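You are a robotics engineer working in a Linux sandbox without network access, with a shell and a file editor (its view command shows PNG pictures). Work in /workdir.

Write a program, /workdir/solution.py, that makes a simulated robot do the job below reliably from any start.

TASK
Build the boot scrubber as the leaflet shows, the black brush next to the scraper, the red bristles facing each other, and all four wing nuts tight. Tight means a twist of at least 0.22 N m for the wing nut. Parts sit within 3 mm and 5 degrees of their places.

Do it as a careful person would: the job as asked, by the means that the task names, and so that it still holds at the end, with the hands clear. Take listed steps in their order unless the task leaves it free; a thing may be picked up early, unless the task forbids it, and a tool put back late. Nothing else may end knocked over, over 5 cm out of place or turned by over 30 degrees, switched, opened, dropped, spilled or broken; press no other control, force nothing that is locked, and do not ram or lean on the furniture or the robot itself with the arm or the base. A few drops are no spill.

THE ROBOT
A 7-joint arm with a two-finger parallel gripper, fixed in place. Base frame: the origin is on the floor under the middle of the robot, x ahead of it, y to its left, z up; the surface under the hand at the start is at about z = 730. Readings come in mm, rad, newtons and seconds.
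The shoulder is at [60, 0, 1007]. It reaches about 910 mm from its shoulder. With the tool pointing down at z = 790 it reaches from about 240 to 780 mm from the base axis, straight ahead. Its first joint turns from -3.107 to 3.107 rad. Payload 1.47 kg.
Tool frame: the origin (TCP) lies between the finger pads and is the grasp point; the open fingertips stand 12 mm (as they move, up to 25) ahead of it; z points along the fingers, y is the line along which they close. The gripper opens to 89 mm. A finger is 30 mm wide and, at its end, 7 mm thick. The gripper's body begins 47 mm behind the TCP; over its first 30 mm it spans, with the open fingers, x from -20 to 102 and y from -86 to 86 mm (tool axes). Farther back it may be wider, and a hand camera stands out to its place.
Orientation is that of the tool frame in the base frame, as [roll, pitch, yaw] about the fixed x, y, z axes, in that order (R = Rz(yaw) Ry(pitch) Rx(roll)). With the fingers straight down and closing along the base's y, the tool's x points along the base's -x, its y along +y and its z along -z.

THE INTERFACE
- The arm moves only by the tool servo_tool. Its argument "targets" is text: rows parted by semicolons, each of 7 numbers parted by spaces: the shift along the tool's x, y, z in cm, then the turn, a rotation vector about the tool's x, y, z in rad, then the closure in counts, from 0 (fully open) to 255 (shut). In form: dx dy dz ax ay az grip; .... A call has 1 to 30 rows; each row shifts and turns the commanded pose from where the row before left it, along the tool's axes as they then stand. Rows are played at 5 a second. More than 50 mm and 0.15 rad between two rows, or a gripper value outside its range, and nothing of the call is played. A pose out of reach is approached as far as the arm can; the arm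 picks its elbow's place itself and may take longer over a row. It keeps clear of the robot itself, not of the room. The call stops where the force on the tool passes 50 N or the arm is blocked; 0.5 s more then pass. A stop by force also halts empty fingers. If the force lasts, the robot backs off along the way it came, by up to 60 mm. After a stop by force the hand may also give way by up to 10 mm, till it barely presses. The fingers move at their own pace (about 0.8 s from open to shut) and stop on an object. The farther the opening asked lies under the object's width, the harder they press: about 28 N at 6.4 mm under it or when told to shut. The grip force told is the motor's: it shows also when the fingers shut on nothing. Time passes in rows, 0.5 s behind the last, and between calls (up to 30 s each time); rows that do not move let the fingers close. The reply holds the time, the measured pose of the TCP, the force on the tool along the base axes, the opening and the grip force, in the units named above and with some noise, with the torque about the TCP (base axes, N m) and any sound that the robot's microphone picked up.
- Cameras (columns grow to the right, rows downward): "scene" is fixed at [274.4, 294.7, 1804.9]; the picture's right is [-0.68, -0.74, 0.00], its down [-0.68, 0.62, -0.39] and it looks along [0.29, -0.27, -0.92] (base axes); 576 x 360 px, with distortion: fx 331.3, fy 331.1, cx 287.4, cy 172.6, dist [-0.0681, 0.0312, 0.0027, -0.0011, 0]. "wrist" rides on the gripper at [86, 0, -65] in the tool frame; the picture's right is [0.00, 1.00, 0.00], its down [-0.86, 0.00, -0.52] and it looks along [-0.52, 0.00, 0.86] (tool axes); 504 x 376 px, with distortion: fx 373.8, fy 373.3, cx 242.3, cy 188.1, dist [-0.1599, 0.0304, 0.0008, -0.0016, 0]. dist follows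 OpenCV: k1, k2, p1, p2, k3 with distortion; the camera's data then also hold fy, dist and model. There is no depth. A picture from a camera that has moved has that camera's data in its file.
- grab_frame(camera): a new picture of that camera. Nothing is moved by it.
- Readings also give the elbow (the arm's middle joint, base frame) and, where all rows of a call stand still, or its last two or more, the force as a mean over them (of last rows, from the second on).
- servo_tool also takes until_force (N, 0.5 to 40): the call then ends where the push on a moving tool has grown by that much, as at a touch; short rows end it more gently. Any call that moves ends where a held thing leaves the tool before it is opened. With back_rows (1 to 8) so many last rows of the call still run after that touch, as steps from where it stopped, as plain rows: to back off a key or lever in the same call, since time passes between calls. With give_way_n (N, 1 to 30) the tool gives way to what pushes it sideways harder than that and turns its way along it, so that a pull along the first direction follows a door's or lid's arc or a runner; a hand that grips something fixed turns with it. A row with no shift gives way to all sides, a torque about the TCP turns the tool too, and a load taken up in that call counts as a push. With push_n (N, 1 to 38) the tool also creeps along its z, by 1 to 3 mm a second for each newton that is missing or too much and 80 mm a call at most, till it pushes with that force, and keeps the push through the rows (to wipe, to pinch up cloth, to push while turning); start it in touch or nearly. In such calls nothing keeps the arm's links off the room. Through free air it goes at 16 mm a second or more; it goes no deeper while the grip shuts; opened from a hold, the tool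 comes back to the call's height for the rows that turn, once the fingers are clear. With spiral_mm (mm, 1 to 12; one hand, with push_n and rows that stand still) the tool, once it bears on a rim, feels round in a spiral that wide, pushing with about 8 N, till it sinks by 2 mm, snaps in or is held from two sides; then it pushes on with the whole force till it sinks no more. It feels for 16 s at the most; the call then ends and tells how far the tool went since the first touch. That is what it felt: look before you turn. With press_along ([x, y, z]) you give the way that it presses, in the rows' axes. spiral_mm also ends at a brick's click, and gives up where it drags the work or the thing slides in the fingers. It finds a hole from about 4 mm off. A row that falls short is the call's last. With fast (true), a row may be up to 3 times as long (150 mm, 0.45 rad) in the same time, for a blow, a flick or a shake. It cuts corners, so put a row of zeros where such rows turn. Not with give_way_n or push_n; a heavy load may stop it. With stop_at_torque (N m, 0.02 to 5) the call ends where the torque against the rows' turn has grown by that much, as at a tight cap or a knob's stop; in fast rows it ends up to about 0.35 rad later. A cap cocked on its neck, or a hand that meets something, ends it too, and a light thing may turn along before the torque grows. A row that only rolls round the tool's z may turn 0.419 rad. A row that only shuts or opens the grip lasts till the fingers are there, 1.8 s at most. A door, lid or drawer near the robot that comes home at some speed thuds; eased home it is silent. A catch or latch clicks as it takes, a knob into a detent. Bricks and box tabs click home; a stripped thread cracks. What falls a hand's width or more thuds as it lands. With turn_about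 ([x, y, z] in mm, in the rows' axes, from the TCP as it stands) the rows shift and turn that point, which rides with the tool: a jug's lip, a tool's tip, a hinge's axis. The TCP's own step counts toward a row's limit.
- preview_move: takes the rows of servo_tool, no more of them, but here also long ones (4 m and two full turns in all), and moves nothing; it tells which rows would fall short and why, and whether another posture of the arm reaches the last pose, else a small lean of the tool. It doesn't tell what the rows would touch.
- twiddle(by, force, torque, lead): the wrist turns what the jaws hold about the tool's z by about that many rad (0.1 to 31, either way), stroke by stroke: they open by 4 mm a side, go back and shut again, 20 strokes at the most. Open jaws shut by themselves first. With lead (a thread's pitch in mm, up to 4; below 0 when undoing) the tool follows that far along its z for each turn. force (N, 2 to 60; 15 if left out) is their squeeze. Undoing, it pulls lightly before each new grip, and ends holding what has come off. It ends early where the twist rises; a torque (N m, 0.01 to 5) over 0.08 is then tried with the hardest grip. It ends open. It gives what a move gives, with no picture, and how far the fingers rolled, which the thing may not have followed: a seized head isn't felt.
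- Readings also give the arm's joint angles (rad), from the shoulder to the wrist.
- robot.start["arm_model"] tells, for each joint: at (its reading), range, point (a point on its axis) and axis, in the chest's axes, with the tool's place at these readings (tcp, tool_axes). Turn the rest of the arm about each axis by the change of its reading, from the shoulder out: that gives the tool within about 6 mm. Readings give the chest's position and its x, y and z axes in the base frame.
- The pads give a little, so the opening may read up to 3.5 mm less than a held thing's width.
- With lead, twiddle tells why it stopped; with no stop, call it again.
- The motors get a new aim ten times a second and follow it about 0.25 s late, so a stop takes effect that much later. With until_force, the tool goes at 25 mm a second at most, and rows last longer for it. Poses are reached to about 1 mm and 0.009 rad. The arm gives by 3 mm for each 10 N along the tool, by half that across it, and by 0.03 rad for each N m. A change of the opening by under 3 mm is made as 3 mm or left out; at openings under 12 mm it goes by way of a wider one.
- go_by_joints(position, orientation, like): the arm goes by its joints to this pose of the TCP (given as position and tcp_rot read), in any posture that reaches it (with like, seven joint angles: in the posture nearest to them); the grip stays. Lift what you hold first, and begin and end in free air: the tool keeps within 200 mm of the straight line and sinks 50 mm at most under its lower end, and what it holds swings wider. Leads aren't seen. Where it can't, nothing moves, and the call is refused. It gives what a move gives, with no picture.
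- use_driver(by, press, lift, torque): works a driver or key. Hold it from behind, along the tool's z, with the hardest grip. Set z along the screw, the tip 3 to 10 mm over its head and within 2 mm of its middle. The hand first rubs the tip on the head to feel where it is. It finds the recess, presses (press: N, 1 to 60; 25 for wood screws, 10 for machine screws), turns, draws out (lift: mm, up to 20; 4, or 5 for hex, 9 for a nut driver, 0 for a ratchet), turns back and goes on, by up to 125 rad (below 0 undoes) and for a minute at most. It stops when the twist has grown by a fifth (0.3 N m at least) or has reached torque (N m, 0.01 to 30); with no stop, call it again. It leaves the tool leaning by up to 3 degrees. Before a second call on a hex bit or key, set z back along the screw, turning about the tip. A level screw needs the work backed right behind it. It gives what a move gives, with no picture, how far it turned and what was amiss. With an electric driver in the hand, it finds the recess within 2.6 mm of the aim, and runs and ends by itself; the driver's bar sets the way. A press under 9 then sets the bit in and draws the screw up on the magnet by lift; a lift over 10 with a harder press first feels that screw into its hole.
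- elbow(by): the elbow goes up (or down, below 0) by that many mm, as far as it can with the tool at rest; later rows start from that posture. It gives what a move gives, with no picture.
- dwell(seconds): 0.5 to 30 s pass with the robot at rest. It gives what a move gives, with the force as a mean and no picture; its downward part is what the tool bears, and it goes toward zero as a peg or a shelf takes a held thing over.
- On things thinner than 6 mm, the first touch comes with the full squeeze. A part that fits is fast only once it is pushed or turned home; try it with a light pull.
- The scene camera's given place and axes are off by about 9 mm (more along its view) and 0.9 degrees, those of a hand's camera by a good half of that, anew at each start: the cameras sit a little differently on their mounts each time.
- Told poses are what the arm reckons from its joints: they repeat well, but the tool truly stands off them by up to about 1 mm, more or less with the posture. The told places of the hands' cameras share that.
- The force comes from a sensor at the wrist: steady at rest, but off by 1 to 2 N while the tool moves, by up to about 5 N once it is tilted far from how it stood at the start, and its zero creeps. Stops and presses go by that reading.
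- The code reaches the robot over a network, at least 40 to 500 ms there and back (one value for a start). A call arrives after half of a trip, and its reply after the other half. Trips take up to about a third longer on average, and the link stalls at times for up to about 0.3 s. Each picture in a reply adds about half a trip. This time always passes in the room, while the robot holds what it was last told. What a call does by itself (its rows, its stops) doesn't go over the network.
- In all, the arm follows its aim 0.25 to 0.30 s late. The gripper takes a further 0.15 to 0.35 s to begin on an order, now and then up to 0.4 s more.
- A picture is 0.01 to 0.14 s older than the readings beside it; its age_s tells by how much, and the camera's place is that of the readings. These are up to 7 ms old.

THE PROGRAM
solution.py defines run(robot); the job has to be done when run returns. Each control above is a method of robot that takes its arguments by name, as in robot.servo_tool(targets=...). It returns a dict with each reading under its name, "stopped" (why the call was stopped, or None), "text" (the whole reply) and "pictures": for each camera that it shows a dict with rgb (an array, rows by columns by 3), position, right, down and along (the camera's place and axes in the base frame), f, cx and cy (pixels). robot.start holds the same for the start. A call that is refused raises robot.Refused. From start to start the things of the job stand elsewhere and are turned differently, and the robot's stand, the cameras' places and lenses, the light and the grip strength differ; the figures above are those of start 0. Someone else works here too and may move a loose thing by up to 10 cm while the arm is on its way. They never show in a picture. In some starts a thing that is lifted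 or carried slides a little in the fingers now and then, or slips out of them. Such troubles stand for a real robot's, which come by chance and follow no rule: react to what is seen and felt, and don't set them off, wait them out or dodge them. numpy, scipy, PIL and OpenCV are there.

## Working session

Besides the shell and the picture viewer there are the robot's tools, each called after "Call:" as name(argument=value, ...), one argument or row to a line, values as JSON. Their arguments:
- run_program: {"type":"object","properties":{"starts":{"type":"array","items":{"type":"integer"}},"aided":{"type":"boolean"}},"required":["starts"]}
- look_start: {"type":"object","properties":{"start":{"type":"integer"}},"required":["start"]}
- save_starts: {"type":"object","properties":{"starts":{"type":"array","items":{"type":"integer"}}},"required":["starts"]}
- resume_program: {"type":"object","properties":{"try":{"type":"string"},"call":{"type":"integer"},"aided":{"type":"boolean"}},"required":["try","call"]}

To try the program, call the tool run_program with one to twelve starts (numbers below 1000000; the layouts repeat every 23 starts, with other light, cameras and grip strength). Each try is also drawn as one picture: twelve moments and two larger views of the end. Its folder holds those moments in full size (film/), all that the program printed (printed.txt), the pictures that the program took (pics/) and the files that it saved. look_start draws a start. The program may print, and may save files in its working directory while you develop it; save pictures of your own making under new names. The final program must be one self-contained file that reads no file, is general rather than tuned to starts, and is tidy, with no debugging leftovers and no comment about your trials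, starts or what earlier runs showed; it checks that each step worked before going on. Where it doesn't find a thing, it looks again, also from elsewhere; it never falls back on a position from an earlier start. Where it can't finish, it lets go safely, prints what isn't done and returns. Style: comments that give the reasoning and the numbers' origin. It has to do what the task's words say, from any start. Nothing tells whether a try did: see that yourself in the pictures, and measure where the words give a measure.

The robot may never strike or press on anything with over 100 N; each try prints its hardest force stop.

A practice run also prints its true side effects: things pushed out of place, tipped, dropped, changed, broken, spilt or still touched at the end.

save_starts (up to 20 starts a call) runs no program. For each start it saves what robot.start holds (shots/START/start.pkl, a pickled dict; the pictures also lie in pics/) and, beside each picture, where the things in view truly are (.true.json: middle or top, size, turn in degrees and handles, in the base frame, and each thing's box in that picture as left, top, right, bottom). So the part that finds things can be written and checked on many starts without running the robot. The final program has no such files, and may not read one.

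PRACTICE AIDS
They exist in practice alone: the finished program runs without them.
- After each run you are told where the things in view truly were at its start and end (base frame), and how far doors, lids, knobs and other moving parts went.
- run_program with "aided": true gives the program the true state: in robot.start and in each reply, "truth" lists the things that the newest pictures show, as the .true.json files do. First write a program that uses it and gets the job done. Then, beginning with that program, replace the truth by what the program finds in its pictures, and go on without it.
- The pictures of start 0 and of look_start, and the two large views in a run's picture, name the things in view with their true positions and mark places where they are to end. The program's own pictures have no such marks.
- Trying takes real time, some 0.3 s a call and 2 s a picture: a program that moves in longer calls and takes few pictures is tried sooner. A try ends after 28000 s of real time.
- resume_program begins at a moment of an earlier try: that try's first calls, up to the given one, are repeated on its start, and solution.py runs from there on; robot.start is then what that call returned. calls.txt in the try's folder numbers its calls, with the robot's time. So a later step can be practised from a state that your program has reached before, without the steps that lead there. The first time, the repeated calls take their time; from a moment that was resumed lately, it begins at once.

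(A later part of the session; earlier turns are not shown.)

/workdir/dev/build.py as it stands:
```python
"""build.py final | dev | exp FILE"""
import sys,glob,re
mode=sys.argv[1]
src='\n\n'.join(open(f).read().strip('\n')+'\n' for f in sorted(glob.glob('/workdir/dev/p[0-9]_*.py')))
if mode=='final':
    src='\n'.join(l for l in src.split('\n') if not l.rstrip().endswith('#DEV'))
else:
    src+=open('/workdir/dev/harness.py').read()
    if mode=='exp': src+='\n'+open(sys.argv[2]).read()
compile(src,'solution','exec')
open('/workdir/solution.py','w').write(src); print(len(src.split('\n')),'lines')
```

```bash
cd /workdir; ls runs; for s in 0 1 3 20; do echo "=== $s"; cat runs/011_start$s/log.txt | cut -c1-220 | tail -n 45; done
```

```text
002_start1
004_start0
005_start0
006_start20
007_start20
008_start1
008_start15
008_start3
008_start5
008_start7
008_start8
009_start0
010_start0
011_start0
011_start1
011_start20
011_start3
=== 0
  53.0    plan final yaw 90 tilt 0 roll 0 w 40 58 cost 0.0  -> [685.5 -10.1 748.3] yaw -90 tilt 0 roll 0
  58.5    grip 39.9 off [ 0.5 -0.2 -0.1  0.   0.1  0.2] f [-0.2  0.2  2.4]
  65.8    in hand 11 [ 1.1 -0.   0.2  0.  -0.1 -0. ] 0.89 w 39.9 brown sole brush [684.5 -11.9 880. ] yaw -90 tilt 0 xz -0 | true [684.0, -10.0, 880.0] yaw 90.0 tilt 0
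  74.6    lowered [ 1.1 -0.3  4.1] drop 0 f [ 0.3 -0.1  2.1] False
  78.2    seated? 12 0.81 300.0 off [ 0.1  1.1 -0.9] [-0.3 -1.8 -0.3] | true [685.0, -9.0, 767.0] yaw 90.0 tilt 0
  78.2 fetch brown sole brush [ 713.  -315.5  756. ] yaw 84 tilt 26 xz -8 call 34
  83.5    seen 13 brown sole brush [ 706.5 -309.7  760.4] yaw 90 tilt 0 xz 0 0.95 | true [706.0, -309.0, 760.0] yaw -90.0 tilt 0
  90.7    seen 14 brown sole brush [ 706.6 -310.1  760.3] yaw 90 tilt 0 xz -0 0.9 | true [706.0, -309.0, 760.0] yaw -90.0 tilt 0
  93.4    plan final yaw -90 tilt 0 roll -0 w 40 58 cost 14.4  -> [747.5  -9.9 748.3] yaw -90 tilt 0 roll 0
  98.7    grip 39.9 off [ 0.1  0.3 -0.3  0.2 -0.1 -0.1] f [ 0.  -0.1 -0.1]
 103.3    in hand 15 [-0. -0. -0.  0.  0. -0.] 0.0 w 39.9 brown sole brush [747.2 -11.  880.8] yaw 90 tilt 0 xz 0 | true [746.0, -10.0, 881.0] yaw -90.0 tilt 0
 112.3    lowered [0.4 0.1 4. ] drop 0 f [-0.8 -0.2  2.4] False
 115.8    seated? 16 0.84 212.0 off [ 0.5 -1.  -0.7] [-0.1  0.5 -0.5] | true [747.0, -9.0, 767.0] yaw -90.0 tilt 0
 115.8 fetch black sole brush [ 802.1 -286.8  760.4] yaw 32 tilt 0 xz -0 call 52
 120.2    not confirmed black sole brush [ 802.1 -286.8  760.4] yaw 32 tilt 0 xz -0 | true [802.0, -286.0, 760.0] yaw 32.0 tilt 0
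 120.2 TROUBLE it is not where it was
 127.2    found black sole brush [ 802.4 -286.6  760.5] yaw 32 tilt 0 xz -0 0.95 | true [802.0, -286.0, 760.0] yaw 32.0 tilt 0
 127.2 fetch black sole brush [ 802.4 -286.6  760.5] yaw 32 tilt 0 xz -0 call 59
 130.5    not confirmed black sole brush [ 802.4 -286.6  760.5] yaw 32 tilt 0 xz -0 | true [802.0, -286.0, 760.0] yaw 32.0 tilt 0
 130.5 TROUBLE it is not where it was
 137.6    found black sole brush [ 802.4 -286.9  760.5] yaw 32 tilt 0 xz -0 0.96 | true [802.0, -286.0, 760.0] yaw 32.0 tilt 0
 137.6 fetch black sole brush [ 802.4 -286.9  760.5] yaw 32 tilt 0 xz -0 call 66
 140.8    not confirmed black sole brush [ 802.4 -286.9  760.5] yaw 32 tilt 0 xz -0 | true [802.0, -286.0, 760.0] yaw 32.0 tilt 0
 140.8 TROUBLE it is not where it was
 148.0    found black sole brush [ 802.2 -286.8  760.5] yaw 32 tilt 0 xz -0 0.95 | true [802.0, -286.0, 760.0] yaw 32.0 tilt 0
 148.0 fetch black sole brush [ 802.2 -286.8  760.5] yaw 32 tilt 0 xz -0 call 73
 151.2    not confirmed black sole brush [ 802.2 -286.8  760.5] yaw 32 tilt 0 xz -0 | true [802.0, -286.0, 760.0] yaw 32.0 tilt 0
 151.2 TROUBLE it is not where it was
 158.4    found black sole brush [ 802.5 -287.   760.5] yaw 32 tilt 0 xz -0 0.96 | true [802.0, -286.0, 760.0] yaw 32.0 tilt 0
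 158.4 fetch black sole brush [ 802.5 -287.   760.5] yaw 32 tilt 0 xz -0 call 80
 161.6    not confirmed black sole brush [ 802.5 -287.   760.5] yaw 32 tilt 0 xz -0 | true [802.0, -286.0, 760.0] yaw 32.0 tilt 0
 161.6 TROUBLE it is not where it was
 168.8    found black sole brush [ 802.3 -286.6  760.5] yaw 32 tilt 0 xz -0 0.95 | true [802.0, -286.0, 760.0] yaw 32.0 tilt 0
 168.8 fetch black sole brush [ 802.3 -286.6  760.5] yaw 32 tilt 0 xz -0 call 87
 172.1    not confirmed black sole brush [ 802.3 -286.6  760.5] yaw 32 tilt 0 xz -0 | true [802.0, -286.0, 760.0] yaw 32.0 tilt 0
 172.1 TROUBLE it is not where it was
 178.9    found black sole brush [ 802.5 -286.7  760.5] yaw 32 tilt 0 xz -0 0.96 | true [802.0, -286.0, 760.0] yaw 32.0 tilt 0
 178.9 fetch black sole brush [ 802.5 -286.7  760.5] yaw 32 tilt 0 xz -0 call 94
 182.2    not confirmed black sole brush [ 802.5 -286.7  760.5] yaw 32 tilt 0 xz -0 | true [802.0, -286.0, 760.0] yaw 32.0 tilt 0
 182.2 TROUBLE it is not where it was
 188.9    found black sole brush [ 802.5 -286.8  760.5] yaw 32 tilt 0 xz -0 0.96 | true [802.0, -286.0, 760.0] yaw 32.0 tilt 0
 188.9 fetch black sole brush [ 802.5 -286.8  760.5] yaw 32 tilt 0 xz -0 call 101
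 192.2    not confirmed black sole brush [ 802.5 -286.8  760.5] yaw 32 tilt 0 xz -0 | true [802.0, -286.0, 760.0] yaw 32.0 tilt 0
 192.2 TROUBLE it is not where it was
 194.3 end 243.53
=== 1
  22.3    found scraper [ 572.  -357.3  765.3] yaw 90 tilt 0 xz -0 0.88 | true [573.0, -359.0, 766.0] yaw -90.0 tilt 0
  22.3    found spacer tube [463.5 174.2 748.8] yaw 2 tilt 0 xz -0 0.95 | true [465.0, 173.0, 748.0] yaw -105.0 tilt 0
  22.3    found spacer tube [457.6 306.9 740.6] yaw 100 tilt 90 xz 0 0.98 | true [459.0, 306.0, 739.0] yaw -80.0 tilt 90
  22.3    found spacer tube [574.7 224.3 759.8] yaw 0 tilt 0 xz -0 0.81 | true [576.0, 223.0, 759.0] yaw -116.0 tilt 0
  22.3    found spacer tube [590.  360.3 740.6] yaw -7 tilt 90 xz -3 0.84 | true [592.0, 359.0, 739.0] yaw -7.0 tilt 90
  22.3    found wing nut [ 475.6 -110.2  737.6] yaw -40 tilt 89 xz 18 0.81 | true [477.0, -111.0, 738.0] yaw -40.0 tilt 90
  22.3    found wing nut [ 499.  -422.1  743.7] yaw -39 tilt 89 xz 9 0.97 | true [500.0, -421.0, 749.0] yaw -41.0 tilt 90
  22.3    found wing nut [ 443.  -266.7  734.4] yaw -138 tilt 88 xz -4 0.84 | true [445.0, -269.0, 738.0] yaw -138.0 tilt 90
  22.3    found wing nut [ 451.1 -340.3  733.1] yaw 83 tilt 104 xz -1 0.87 | true [454.0, -341.0, 738.0] yaw 82.0 tilt 90
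  22.3 fetch brown sole brush [ 633.  -357.4  761.2] yaw 90 tilt 0 xz -0 call 16
  36.1    seen 9 brown sole brush [ 633.1 -357.9  760.9] yaw 90 tilt 0 xz 0 0.93 | true [634.0, -359.0, 760.0] yaw -90.0 tilt 0
  40.7    seen 10 brown sole brush [ 633.2 -359.   760.8] yaw 90 tilt 0 xz 0 0.85 | true [634.0, -359.0, 760.0] yaw -90.0 tilt 0
  42.8    plan final yaw 90 tilt 0 roll 0 w 40 58 cost 0.0  -> [684.2 -57.8 748.8] yaw -90 tilt 0 roll -0
  47.6    grip 40.1 off [-0.3 -0.1  0.4  0.2 -0.2  0.2] f [0.  0.  0.3]
  54.0    in hand 11 [ 1.6  0.   0.1 -0.  -0.1 -0. ] 0.88 w 40.1 brown sole brush [683.4 -59.5 880.2] yaw -90 tilt 0 xz -0 | true [685.0, -60.0, 880.0] yaw 90.0 tilt 0
  59.9    lowered [ 0.5 -0.2  4.4] drop 0 f [-1.3  0.4  5.3] False
  63.0    seated? 12 0.84 300.0 off [-0.8  0.7 -1. ] [ 0.4 -2.3  0.1] | true [685.0, -59.0, 767.0] yaw 90.0 tilt 0
  63.0 fetch brown sole brush [ 711.1 -363.1  755.9] yaw 87 tilt 27 xz -5 call 34
  67.2    seen 13 brown sole brush [ 705.1 -358.   760.9] yaw 90 tilt 0 xz 0 0.95 | true [706.0, -359.0, 760.0] yaw -90.0 tilt 0
  74.9    seen 14 brown sole brush [ 705.1 -357.4  760.9] yaw 90 tilt 0 xz -0 0.9 | true [706.0, -359.0, 760.0] yaw -90.0 tilt 0
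  76.9    plan final yaw -90 tilt 15 roll -0 w 40 58 cost 15.0  -> [746.2 -57.7 748.8] yaw -90 tilt 15 roll -0
  81.4    grip 40.1 off [-0.3  0.6  0.3  0.1 -0.1 -0.1] f [0.2 0.  0.2]
  84.5    in hand 15 [ 2.  -0.1  1.2 -0.  10.3  0. ] 0.79 w 40.1 brown sole brush [745.8 -55.4 879.4] yaw 90 tilt 10 xz -10 | true [747.0, -58.0, 880.0] yaw -90.0 tilt 0
  89.2    touch at 1.23
  92.2    spiral to [-0.4  0.   2.1] way 8.01 stopped in row 2: it sank and bears again, or is held from two sides; the commanded pose is now the measured one
  92.2    lowered [-0.4  0.   2.1] drop 5.41 f [-0.2 -0.3  0.8] True
  94.8    seated? 16 0.86 300.0 off [-0.1  0.9 -1.1] [-0.2  2.1 -0.5] | true [747.0, -59.0, 767.0] yaw -90.0 tilt 0
  94.8 fetch black sole brush [ 777.2 -358.   761. ] yaw 90 tilt 0 xz 0 call 53
  98.3    seen 17 black sole brush [ 776.4 -357.8  766.3] yaw 90 tilt 4 xz -0 0.98 | true [778.0, -359.0, 760.0] yaw -90.0 tilt 0
 102.7    seen 18 black sole brush [ 779.8 -359.   761. ] yaw 92 tilt 0 xz 0 0.75 | true [778.0, -359.0, 760.0] yaw -90.0 tilt 0
 106.9    seen 19 black sole brush [ 779.1 -357.7  761. ] yaw 92 tilt 0 xz 0 0.73 | true [778.0, -359.0, 760.0] yaw -90.0 tilt 0
 108.6    plan stage yaw 88 tilt -9 roll 20 w 44 70 cost 150.0  -> [ 372.4 -158.6  730.8] yaw -32 tilt -9 roll 20
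 113.6    grip 39.1 off [-1.7  3.3 -5.4 -0.  -0.2  0.1] f [-0.8  0.5  5.7]
 118.9    in hand 20 [-0.4  0.   0.  -0.  -0.   0. ] 0.13 w 39.1 black sole brush [ 371.7 -158.1  882.6] yaw -28 tilt 0 xz -0 | true [372.0, -157.0, 885.0] yaw 151.0 tilt 14
 123.9    put down [ 0.4  0.6 -0.8  0.2 -0.1  0.2] dz 0.92 True
 127.0 fetch black sole brush [ 372.8 -159.1  750.7] yaw -28 tilt 0 xz 0 call 73
 130.1    not confirmed black sole brush [ 372.8 -159.1  750.7] yaw -28 tilt 0 xz 0 | true [372.0, -159.0, 749.0] yaw 153.0 tilt 0
 130.1 TROUBLE it is not where it was
 131.8 TROUBLE it found no way there; nothing moved
 133.2 TROUBLE it found no way there; nothing moved
 134.4 TROUBLE it found no way there; nothing moved
 135.9 TROUBLE it found no way there; nothing moved
 137.0 TROUBLE it found no way there; nothing moved
 137.9 TROUBLE it found no way there; nothing moved
 138.8 end 192.08
=== 3
  50.2    grip 40.0 off [ 0.2 -0.5  0.5 -0.3  0.1  0.1] f [0.5 0.  0.5]
  56.9    in hand 11 [ 1.   0.   0.2  0.  -0.2  0. ] 0.91 w 40.0 brown sole brush [ 683.1 -111.4  880.1] yaw -90 tilt 0 xz -0 | true [684.0, -110.0, 880.0] yaw 90.0 tilt 0
  63.0    lowered [0.2 0.2 4.7] drop 0 f [ 0.8 -0.5  4.7] False
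  66.3    seated? 12 0.84 300.0 off [-0.1  0.8  0.4] [-0.  -2.4  0.3] | true [685.0, -109.0, 767.0] yaw 90.0 tilt 0
  69.7    found brown sole brush [ 705.1 -409.9  760.2] yaw 90 tilt 0 xz -0 0.97 | true [706.0, -409.0, 760.0] yaw -90.0 tilt 0
  69.7 fetch brown sole brush [ 705.1 -409.9  760.2] yaw 90 tilt 0 xz -0 call 36
  72.7    seen 14 brown sole brush [ 705.3 -410.5  760.2] yaw 90 tilt 0 xz -0 0.97 | true [706.0, -409.0, 760.0] yaw -90.0 tilt 0
  81.2    seen 15 brown sole brush [ 705.3 -410.3  760.2] yaw 90 tilt 0 xz -0 0.94 | true [706.0, -409.0, 760.0] yaw -90.0 tilt 0
  83.0    plan final yaw -90 tilt 20 roll -0 w 40 58 cost 34.4  -> [ 745.7 -110.1  747.8] yaw -90 tilt 20 roll 0
  87.9    grip 40.0 off [ 0.   0.2 -0.5  0.   0.1 -0.1] f [ 0.4 -0.1  0.2]
  91.1    in hand 16 [ 0.  0.  0. -0.  0.  0.] 0.0 w 40.0 brown sole brush [ 745.9 -109.   880.7] yaw 90 tilt 0 xz -0 | true [747.0, -107.0, 880.0] yaw -90.0 tilt 0
  97.5    lowered [0.4 0.  4.1] drop 0 f [-1.2  0.   3.4] False
 101.0    seated? 17 0.95 272.0 off [ 0.5  0.2 -1. ] [0.1 1.6 0. ] | true [747.0, -109.0, 767.0] yaw -90.0 tilt 0
 101.0 fetch black sole brush [ 776.9 -410.4  760.3] yaw 90 tilt 0 xz 0 call 55
 106.3    not confirmed black sole brush [ 776.9 -410.4  760.3] yaw 90 tilt 0 xz 0 | true [778.0, -409.0, 760.0] yaw -90.0 tilt 0
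 106.3 TROUBLE it is not where it was
 111.7    found black sole brush [ 776.7 -411.4  760.3] yaw 90 tilt 0 xz 0 0.89 | true [778.0, -409.0, 760.0] yaw -90.0 tilt 0
 111.7 fetch black sole brush [ 776.7 -411.4  760.3] yaw 90 tilt 0 xz 0 call 63
 114.2    not confirmed black sole brush [ 776.7 -411.4  760.3] yaw 90 tilt 0 xz 0 | true [778.0, -409.0, 760.0] yaw -90.0 tilt 0
 114.2 TROUBLE it is not where it was
 119.6    found black sole brush [ 776.7 -410.5  760.3] yaw 90 tilt 0 xz 0 0.87 | true [778.0, -409.0, 760.0] yaw -90.0 tilt 0
 119.6 fetch black sole brush [ 776.7 -410.5  760.3] yaw 90 tilt 0 xz 0 call 70
 122.1    not confirmed black sole brush [ 776.7 -410.5  760.3] yaw 90 tilt 0 xz 0 | true [778.0, -409.0, 760.0] yaw -90.0 tilt 0
 122.1 TROUBLE it is not where it was
 127.5    found black sole brush [ 776.9 -410.3  760.3] yaw 90 tilt 0 xz 0 0.8 | true [778.0, -409.0, 760.0] yaw -90.0 tilt 0
 127.5 fetch black sole brush [ 776.9 -410.3  760.3] yaw 90 tilt 0 xz 0 call 77
 130.1    not confirmed black sole brush [ 776.9 -410.3  760.3] yaw 90 tilt 0 xz 0 | true [778.0, -409.0, 760.0] yaw -90.0 tilt 0
 130.1 TROUBLE it is not where it was
 135.5    found black sole brush [ 776.9 -410.4  760.3] yaw 90 tilt 0 xz 0 0.81 | true [778.0, -409.0, 760.0] yaw -90.0 tilt 0
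 135.5 fetch black sole brush [ 776.9 -410.4  760.3] yaw 90 tilt 0 xz 0 call 84
 138.1    not confirmed black sole brush [ 776.9 -410.4  760.3] yaw 90 tilt 0 xz 0 | true [778.0, -409.0, 760.0] yaw -90.0 tilt 0
 138.1 TROUBLE it is not where it was
 143.5    found black sole brush [ 777.  -410.5  760.3] yaw 90 tilt 0 xz 0 0.83 | true [778.0, -409.0, 760.0] yaw -90.0 tilt 0
 143.5 fetch black sole brush [ 777.  -410.5  760.3] yaw 90 tilt 0 xz 0 call 91
 146.0    not confirmed black sole brush [ 777.  -410.5  760.3] yaw 90 tilt 0 xz 0 | true [778.0, -409.0, 760.0] yaw -90.0 tilt 0
 146.0 TROUBLE it is not where it was
 151.2    found black sole brush [ 777.1 -410.4  760.3] yaw 90 tilt 0 xz 0 0.83 | true [778.0, -409.0, 760.0] yaw -90.0 tilt 0
 151.2 fetch black sole brush [ 777.1 -410.4  760.3] yaw 90 tilt 0 xz 0 call 98
 153.8    not confirmed black sole brush [ 777.1 -410.4  760.3] yaw 90 tilt 0 xz 0 | true [778.0, -409.0, 760.0] yaw -90.0 tilt 0
 153.8 TROUBLE it is not where it was
 159.3    found black sole brush [ 776.9 -410.8  760.3] yaw 90 tilt 0 xz 0 0.86 | true [778.0, -409.0, 760.0] yaw -90.0 tilt 0
 159.3 fetch black sole brush [ 776.9 -410.8  760.3] yaw 90 tilt 0 xz 0 call 105
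 161.8    not confirmed black sole brush [ 776.9 -410.8  760.3] yaw 90 tilt 0 xz 0 | true [778.0, -409.0, 760.0] yaw -90.0 tilt 0
 161.8 TROUBLE it is not where it was
 163.3 end 219.46
=== 20
  26.6    found black sole brush [ 776.9 -309.8  760.3] yaw 90 tilt 0 xz 0 0.93 | true [778.0, -309.0, 760.0] yaw -90.0 tilt 0
  26.6    found clamp strip [ 696.5 -181.2  752. ] yaw 0 tilt 0 xz 0 0.87 | true [698.0, -181.0, 751.0] yaw -90.0 tilt 0
  26.6    found clamp strip [696.3 162.5 752.2] yaw 0 tilt 0 xz 0 0.83 | true [698.0, 163.0, 751.0] yaw -90.0 tilt 0
  26.6    found scraper [810.3 184.6 747.7] yaw 91 tilt 15 xz 5 0.52 | true [573.0, -309.0, 766.0] yaw -90.0 tilt 0
  26.6    found spacer tube [565.9 248.4 758.9] yaw 5 tilt 0 xz -0 0.91 | true [568.0, 249.0, 759.0] yaw 27.0 tilt 0
  26.6    found spacer tube [517.3 118.5 759.1] yaw -4 tilt 0 xz -0 0.95 | true [519.0, 119.0, 759.0] yaw 37.0 tilt 0
  26.6    found spacer tube [545.9 406.1 739.6] yaw 1 tilt 90 xz -1 0.96 | true [548.0, 407.0, 739.0] yaw 1.0 tilt 90
  26.6    found spacer tube [530.8 289.5 758.7] yaw 6 tilt 0 xz -0 0.97 | true [533.0, 290.0, 759.0] yaw -90.0 tilt 0
  26.6    found wing nut [ 545.9 -184.1  749.5] yaw 19 tilt 90 xz 11 0.84 | true [547.0, -184.0, 749.0] yaw 18.0 tilt 90
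  26.6    found wing nut [ 517.1 -231.6  751.4] yaw -89 tilt 0 xz -0 0.86 | true [518.0, -232.0, 751.0] yaw -90.0 tilt 0
  26.6    found wing nut [ 504.6 -367.6  744.7] yaw -20 tilt 91 xz 0 0.97 | true [506.0, -366.0, 749.0] yaw -21.0 tilt 90
  26.6    found wing nut [ 433.  -253.9  730.6] yaw -136 tilt 87 xz 5 0.89 | true [436.0, -255.0, 738.0] yaw -137.0 tilt 90
  26.6 fetch brown sole brush [ 632.8 -309.1  760.5] yaw 90 tilt 0 xz 0 call 16
  40.6    seen 9 brown sole brush [ 632.7 -309.1  760.2] yaw 90 tilt 0 xz 0 0.94 | true [634.0, -309.0, 760.0] yaw -90.0 tilt 0
  46.5    seen 10 brown sole brush [ 632.7 -309.4  760.1] yaw 90 tilt 0 xz 0 0.85 | true [634.0, -309.0, 760.0] yaw -90.0 tilt 0
  49.7    plan final yaw 90 tilt 0 roll 0 w 40 58 cost 0.0  -> [683.4  -9.  747.9] yaw -90 tilt 0 roll -0
  54.5    grip 39.9 off [ 0.1 -0.1  0.4 -0.  -0.  -0.1] f [0.  0.3 0. ]
  61.6    in hand 11 [ 0.9  0.   0.1  0.  -0.1  0. ] 0.87 w 39.9 brown sole brush [682.4 -10.3 879.7] yaw -90 tilt 0 xz -0 | true [684.0, -10.0, 880.0] yaw 90.0 tilt 0
  68.7    lowered [ 0.1 -0.4  4.7] drop 0 f [-2.  -0.1  4.8] False
  72.2    seated? 12 0.84 300.0 off [ 0.1  0.3 -0.5] [ 0.3 -2.3 -0.3] | true [685.0, -9.0, 767.0] yaw 90.0 tilt 0
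  72.2 fetch brown sole brush [ 704.8 -308.9  760.2] yaw 90 tilt 0 xz 0 call 34
  77.0    seen 13 brown sole brush [ 704.6 -309.   760.2] yaw 90 tilt 0 xz 0 0.94 | true [706.0, -309.0, 760.0] yaw -90.0 tilt 0
  84.0    seen 14 brown sole brush [ 704.8 -308.9  760.2] yaw 90 tilt 0 xz -0 0.87 | true [706.0, -309.0, 760.0] yaw -90.0 tilt 0
  86.8    plan final yaw -90 tilt 10 roll -0 w 40 58 cost 10.0  -> [745.4  -8.9 747.9] yaw -90 tilt 10 roll -0
  91.6    grip 39.9 off [ 0.4  0.5 -0.  -0.1  0.   0.1] f [0.3 0.  0. ]
  95.0    in hand 15 [ 0.2  0.1  0.  -0.   0.   0. ] 0.69 w 39.9 brown sole brush [744.6  -8.5 880.4] yaw 90 tilt 0 xz 0 | true [746.0, -8.0, 880.0] yaw -90.0 tilt 0
 102.4    lowered [-0.1 -0.4  4.2] drop 0 f [-0.3  0.   2.5] False
 105.6    seated? 16 0.84 300.0 off [ 0.2  0.7 -1.2] [0.2 2.  0.1] | true [747.0, -9.0, 767.0] yaw -90.0 tilt 0
 105.6 fetch black sole brush [ 776.9 -309.8  760.3] yaw 90 tilt 0 xz 0 call 52
 112.6    seen 17 black sole brush [ 776.7 -307.8  760.3] yaw 90 tilt 0 xz -0 0.94 | true [778.0, -309.0, 760.0] yaw -90.0 tilt 0
 117.1    seen 18 black sole brush [ 776.8 -308.2  760.4] yaw 90 tilt 0 xz 0 0.94 | true [778.0, -309.0, 760.0] yaw -90.0 tilt 0
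 119.5    plan stage yaw 88 tilt -10 roll 14 w 44 70 cost 138.0  -> [ 401.6 -149.4  729.9] yaw -32 tilt -10 roll 14
 124.9    grip 40.7 off [-0.3 -0.9 -0.7 -0.1 -0.   0. ] f [0.3 0.  2.1]
 130.3    in hand 19 [2.1 0.6 4.6 0.1 8.7 1. ] 0.63 w 40.3 black sole brush [ 398.4 -150.6  879.2] yaw -29 tilt 9 xz 9 | true [402.0, -149.0, 885.0] yaw 149.0 tilt 9
 134.9    put down [-1.7  1.8 -5.2 -0.1 -0.   0.1] dz 5.71 True
 138.3 fetch black sole brush [ 401.4 -149.8  754.6] yaw -30 tilt 0 xz 0 call 68
 141.6    not confirmed black sole brush [ 401.4 -149.8  754.6] yaw -30 tilt 0 xz 0 | true [403.0, -150.0, 749.0] yaw 150.0 tilt 0
 141.6 TROUBLE it is not where it was
 144.0 TROUBLE it found no way there; nothing moved
 145.8 TROUBLE it found no way there; nothing moved
 147.6 TROUBLE it found no way there; nothing moved
 149.4 TROUBLE it found no way there; nothing moved
 151.5 TROUBLE it found no way there; nothing moved
 152.8 TROUBLE it found no way there; nothing moved
 154.3 end 208.91
```

```bash
cd /workdir/dev; wc -l p*.py harness.py dv.py build.py; cat p1_geom.py p2_view.py
```

```text
  132 p1_geom.py
  202 p2_view.py
  184 p3_parts.py
  279 p4_scene.py
  158 p5_arm.py
  247 p6_plan.py
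  384 p7_job.py
   39 harness.py
   72 dv.py
   11 build.py
 1708 total
import itertools
from collections import namedtuple

import cv2
import numpy as np
from scipy.optimize import least_squares  #DEV
from scipy.spatial import ConvexHull
from scipy.spatial.transform import Rotation

# ----------------------------------------------------------------------------------------
# Poses (4 x 4, millimetres) and convex solids
# ----------------------------------------------------------------------------------------
X, Y, Z = np.eye(3)


def unit(v):
    return v / np.maximum(np.linalg.norm(v, axis=-1, keepdims=True), 1e-12)


def pose(position=(0, 0, 0), rotation=np.eye(3)):
    T = np.eye(4)
    T[:3, :3], T[:3, 3] = rotation, position
    return T


def shift(x=0.0, y=0.0, z=0.0):
    return pose((x, y, z))


def placed(T, position):
    return pose(position, T[:3, :3])


def rotation_of(vector):
    return cv2.Rodrigues(np.array(vector, float))[0]


def vector_of(rotation):
    return Rotation.from_matrix(rotation).as_rotvec()


def turn(axis, degrees):
    return pose(rotation=rotation_of(axis * np.radians(degrees)))


def inverse(T):
    return pose(-T[:3, :3].T @ T[:3, 3], T[:3, :3].T)


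def carry(T, points):
    return np.asarray(points, float) @ T[:3, :3].T + T[:3, 3]


def nudged(T, step):
    """T moved by step = (shift, rotation vector), both in its own axes."""
    return T @ pose(step[:3], rotation_of(step[3:]))


def step_between(A, B):
    D = inverse(A) @ B
    return np.r_[D[:3, 3], vector_of(D[:3, :3])]


def swing(a, b):
    """The shortest rotation vector that turns direction a into direction b."""
    axis = np.cross(a, b)
    return unit(axis) * np.arctan2(np.linalg.norm(axis), a @ b)


def degrees_between(a, b):
    return np.degrees(np.arccos(np.clip(unit(a) @ unit(b), -1, 1)))


def heading(T):
    return np.degrees(np.arctan2(T[1, 0], T[0, 0]))


class Solid:
    """A convex body, with points strung along its edges for outlines and clearances."""

    def __init__(self, corners, spacing=2.0):
        hull = ConvexHull(np.array(corners, float))
        self.corners, self.middle = hull.points, hull.points.mean(0)
        self.radius = np.linalg.norm(self.corners - self.middle, axis=1).max()
        self.planes = np.unique(hull.equations.round(6), axis=0)
        samples = []
        for face, (triangle, neighbours) in enumerate(zip(hull.simplices, hull.neighbors)):
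            for k, other in enumerate(neighbours):
                if other > face and hull.equations[face, :3] @ hull.equations[other, :3] < 0.9999:
                    a, b = np.delete(triangle, k)
                    count = max(1, round(np.linalg.norm(hull.points[a] - hull.points[b]) / spacing))
                    samples += [(a, b, face, other, (i + 0.5) / count) for i in range(count)]
        samples = np.array(samples)
        a, b, left, right = samples[:, :4].astype(int).T
        self.ends = a, b, samples[:, 4:]  #DEV
        self.points = hull.points[a] + samples[:, 4:] * (hull.points[b] - hull.points[a])
        self.tangents = unit(hull.points[b] - hull.points[a])
        self.faces = hull.equations[left], hull.equations[right]

    def on_outline(self, eye):
        left, right = (face[:, :3] @ eye + face[:, 3] > 0 for face in self.faces)
        return left != right

    def entry(self, eye, points):
        """Where the rays from the eye enter the body (1 = at the point; inf = they miss)."""
        slope = (points - eye) @ self.planes[:, :3].T
        t = -(self.planes[:, :3] @ eye + self.planes[:, 3]) / np.where(abs(slope) < 1e-9, 1e-9, slope)
        near, far = np.where(slope < 0, t, 0).max(1), np.where(slope >= 0, t, np.inf).min(1)
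        return np.where(near < far, near, np.inf)

    def gap(self, points):
        """A lower bound of each point's distance from the body; negative inside."""
        return (points @ self.planes[:, :3].T + self.planes[:, 3]).max(1)


def box(xs, ys, zs, spacing=2.0):
    return Solid(list(itertools.product(xs, ys, zs)), spacing)


def ring(radius, z, x=0.0, y=0.0, sides=24):
    angles = np.arange(sides) * 2 * np.pi / sides
    return [(x + radius * np.cos(a), y + radius * np.sin(a), z) for a in angles]


def cylinder(radius, zs, x=0.0, y=0.0, sides=24, spacing=2.0):
    return Solid([p for z in zs for p in ring(radius, z, x, y, sides)], spacing)


def plate(outline_xz, thickness, spacing=2.0):
    return Solid([(x, s * thickness / 2, z) for x, z in outline_xz for s in (-1, 1)], spacing)


# ----------------------------------------------------------------------------------------
# Pictures of the hand camera, and fitting outlines to them
# ----------------------------------------------------------------------------------------
# The camera's stated place on the gripper; its true place is measured in every run.
STATED_MOUNT = pose((86, 0, -65), unit(np.array([[0, 1, 0], [-0.8568, 0, -0.5157], [-0.5157, 0, 0.8568]])).T)


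def ramp(value, zero, one):
    return np.clip((value - zero) / (one - zero), 0, 1)


class View:
    def __init__(self, picture, opening, mount, balance):
        u, _, vt = np.linalg.svd(np.array([picture["right"], picture["down"], picture["along"]]).T)
        self.tool = pose(picture["position"], u @ vt) @ inverse(STATED_MOUNT)
        self.opening, self.mount = opening, mount
        self.raw = picture["rgb"].astype(np.float32)
        self.size = np.array(self.raw.shape[1::-1])
        self.focal = np.array([picture["f"], picture.get("fy", picture["f"])])
        self.centre = np.array([picture["cx"], picture["cy"]])
        self.lens = np.array(picture.get("dist", np.zeros(5)), float)
        self.set_balance(balance)

    def set_balance(self, balance):
        """Scores from 0 to 1 for each material, once the board has its usual colour."""
        self.rgb = self.raw * np.float32(balance)
        r, g, b = cv2.split(cv2.GaussianBlur(self.rgb, (0, 0), 0.7) + 3)
        light = (r + g + b) / 3
        steel = ramp(b / r, 0.72, 0.90) * ramp(g / r, 1.12, 1.05)
        glint = ramp(self.raw[..., 0], 200, 230) * ramp(g / r, 0.87, 0.92) * ramp(b / g, 0.96, 0.88)
        self.score = {
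            "green": ramp(g / r, 0.88, 1.04),
            "dark": ramp(light, 85, 45),
            "black": np.maximum(ramp(light, 110, 75) * ramp(g / r, 1.13, 1.06) * ramp(b / r, 0.74, 0.86),
                                ramp(light, 62, 44) * ramp(g / r, 1.32, 1.22) * ramp(g / r, 0.70, 0.77)),
            "brass": np.maximum(ramp(b / g, 0.60, 0.44) * ramp(g / r, 0.56, 0.64), glint * ramp(g / r, 1.08, 1.04)),
            "red": ramp(g / r, 0.52, 0.42) * ramp(b / g, 0.60, 0.72),
            "brown": ramp(g / r, 0.79, 0.73) * ramp(g / r, 0.48, 0.56) * ramp(b / g, 0.58, 0.68) * ramp(r, 150, 120),
            "wood": ramp(g / r, 0.98, 0.90) * ramp(g / r, 0.62, 0.72) * ramp(light, 35, 60),
            "steel": steel,
            "not steel": 1 - steel,
            "shade": -np.log(light),
        }

    @property
    def camera(self):
        return self.tool @ self.mount

    @property
    def eye(self):
        return self.camera[:3, 3]

    def project(self, points):
        q = carry(inverse(self.camera), points)
        n = q[..., :2] / np.maximum(q[..., 2:], 1.0)
        x, y = n[..., 0], n[..., 1]
        r2 = np.minimum(x * x + y * y, 2.0)
        k1, k2, p1, p2, k3 = self.lens
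        bent = n * (1 + r2 * (k1 + r2 * (k2 + r2 * k3)))[..., None]
        bent += np.stack([2 * p1 * x * y + p2 * (r2 + 2 * x * x), p1 * (r2 + 2 * y * y) + 2 * p2 * x * y], -1)
        return bent * self.focal + self.centre

    def rays(self, pixels):
        n = (np.array(pixels, float).reshape(-1, 1, 2) - self.centre) / self.focal
        n = cv2.undistortPointsIter(n, np.eye(3), self.lens, None, None, (cv2.TERM_CRITERIA_COUNT, 20, 0))
        return np.c_[n[:, 0], np.ones(len(n))] @ self.camera[:3, :3].T

    def at_height(self, pixels, z):
        rays = self.rays(pixels)
        return self.eye + rays * (z - self.eye[2]) / rays[:, 2:]

    def pixel_size(self, points):
        return np.linalg.norm(points - self.eye, axis=-1) / self.focal[0]

    def within(self, pixels, margin=2):
        return ((pixels >= margin) & (pixels <= self.size - 1 - margin)).all(-1)

    @staticmethod
    def sample(image, pixels):
        pixels = np.float32(pixels)
        return cv2.remap(image, pixels[..., 0], pixels[..., 1], cv2.INTER_LINEAR, borderMode=cv2.BORDER_REPLICATE)


def in_the_way(view, middle, radius, bodies):
    """Those (solid, pose) bodies that may hide some of the ball round `middle`."""
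    sight, distance = unit(middle - view.eye), np.linalg.norm(middle - view.eye)
    near = []
    for solid, T in bodies:
        to_body = carry(T, solid.middle) - view.eye
        along = np.clip(to_body @ sight, 0, distance)
        if np.linalg.norm(to_body - along * sight) < solid.radius + radius * min(1, (along + solid.radius) / distance):
            near.append((solid, T))
    return near


def hidden(view, points, bodies, before=0.999):
    """Which points have one of the (solid, pose) bodies in their line of sight."""
    result = np.zeros(len(points), bool)
    for solid, T in bodies:
        back = inverse(T)
        result |= solid.entry(carry(back, view.eye), carry(back, points)) < before
    return result


def outline(view, feature, T, blockers=()):
    """The visible outline of a feature at pose T: points in its frame, outward normals in the picture."""
    eye, own = carry(inverse(T), view.eye), [(s, T) for s in feature.solids + feature.masks]
    found = []
    for k, solid in enumerate(feature.solids):
        rim = solid.on_outline(eye)
        points, tangents = solid.points[rim], solid.tangents[rim]
        out = unit(np.cross(tangents, points - eye))
        out *= np.sign((out * (points - solid.middle)).sum(1))[:, None]
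        pixels = view.project(carry(T, points))
        normals = unit(view.project(carry(T, points + 0.1 * tangents)) - pixels)[:, ::-1] * (1, -1)
        out *= 2.5 * view.pixel_size(carry(T, points))[:, None]
        beside = carry(T, points + out)
        normals *= np.sign((normals * (view.project(beside) - pixels)).sum(1))[:, None]
        keep = view.within(pixels, 4) & ~hidden(view, beside, own[:k] + own[k + 1:], np.inf)
        keep &= ~hidden(view, beside, blockers, 1.0) & ~hidden(view, carry(T, points - out), blockers)
        found.append((points[keep], normals[keep]))
    return [np.concatenate(column) for column in zip(*found)]


def find_edges(view, material, pixels, normals, reach):
    """Along each normal, the pixel where the material ends, and by how much its score drops."""
    steps = np.arange(-reach - 2, reach + 2.25, 0.5)
    profile = view.sample(view.score[material], pixels[:, None] + steps[:, None] * normals[:, None])
    drop = (profile[:, :-8] + profile[:, 2:-6] - profile[:, 6:-2] - profile[:, 8:]) / 2
    steps = steps[4:-4]
    best = (drop * (1 - 0.5 * (steps / reach) ** 2)).argmax(1)
    offset = steps[best]
    # The scores saturate, so the edge is refined to where the two sides' colours mix by half.
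    near = np.arange(-2.5, 2.75, 0.5)
    for _ in range(2):
        colours = view.sample(view.rgb, pixels[:, None] + (offset[:, None] + near)[..., None] * normals[:, None])
        inner, outer = colours[:, :2].mean(1, keepdims=True), colours[:, -2:].mean(1, keepdims=True)
        share = ((colours - outer) * (inner - outer)).sum(2) / (((inner - outer) ** 2).sum(2) + 1e-3)
        offset = offset + np.clip((np.clip(share, 0, 1).mean(1) - 0.5) * 5.5, -1, 1)
    edges = pixels + offset[:, None] * normals
    return edges, drop[np.arange(len(best)), best] * view.within(edges, 3)


class Edges:
    """The edges in a picture that lie within `reach` mm of a feature's outline."""

    def __init__(self, view, feature, T, blockers, reach):
        self.view = view
        self.points, self.normals = outline(view, feature, T, blockers)
        self.pixels, self.noise = np.zeros((0, 2)), 1.0
        if len(self.points):
            size = np.median(view.pixel_size(carry(T, self.points)))
            reach = np.clip(max(reach, 2 * feature.roughness) / size, 2, 40)
            pixels, drop = find_edges(view, feature.material, view.project(carry(T, self.points)), self.normals, reach)
            clear = drop > 0.35
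            self.points, self.normals, self.pixels = self.points[clear], self.normals[clear], pixels[clear]
            self.noise = reach / 4

    def misfit(self, T):
        return ((self.view.project(carry(T, self.points)) - self.pixels) * self.normals).sum(1) / self.noise


def robust_steps(misfit, x, spread, rounds=3):
    """Gauss-Newton with Cauchy weights, and a prior of the given spread round x = 0."""
    for _ in range(rounds):
        r = misfit(x)
        J = np.stack([(misfit(x + d) - r) * 1e3 for d in np.diag(spread * 1e-3)], 1)
        weight = 0.25 / (1 + r * r)    # neighbouring edge points err together, so each counts a quarter
        x = x - spread * np.linalg.solve(J.T @ (J * weight[:, None]) + np.eye(len(x)), J.T @ (weight * r) + x / spread)
    return x


def fit(features, T, views, blockers, spread, frame, reaches):
    """Move pose T till the outlines lie on the pictures' edges; spread is (mm x 3, degrees x 3) in `frame`."""
    inside, spread = inverse(frame) @ T, np.r_[spread[:3], np.radians(spread[3:])]
    step = np.zeros(6)
    for reach in reaches:
        edges = [Edges(view, feature, nudged(frame, step) @ inside, near, reach)
                 for view, near in zip(views, blockers) for feature in features]

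        def misfit(x):
            moved = nudged(frame, x) @ inside
            return np.concatenate([e.misfit(moved) for e in edges])

        step = robust_steps(misfit, step, spread)
    return nudged(frame, step) @ inside


def contrast(features, T, views, blockers):
    """How well pose T explains the pictures (1 = the material ends all along the outline), and mm of outline seen."""
    drops = []
    for view, near in zip(views, blockers):
        for feature in features:
            points, normals = outline(view, feature, T, near)
            if len(points):
                points = carry(T, points)
                across = normals * (1.5 + (0.4 + 1.5 * feature.roughness) / view.pixel_size(points))[:, None]
                inner, outer = view.sample(view.score[feature.material], view.project(points) + np.stack([-across, across]))
                drops += list(np.clip(inner - outer, 0, 1))
    return float(np.mean(drops)) if drops else 0.0, 2.0 * len(drops)
```

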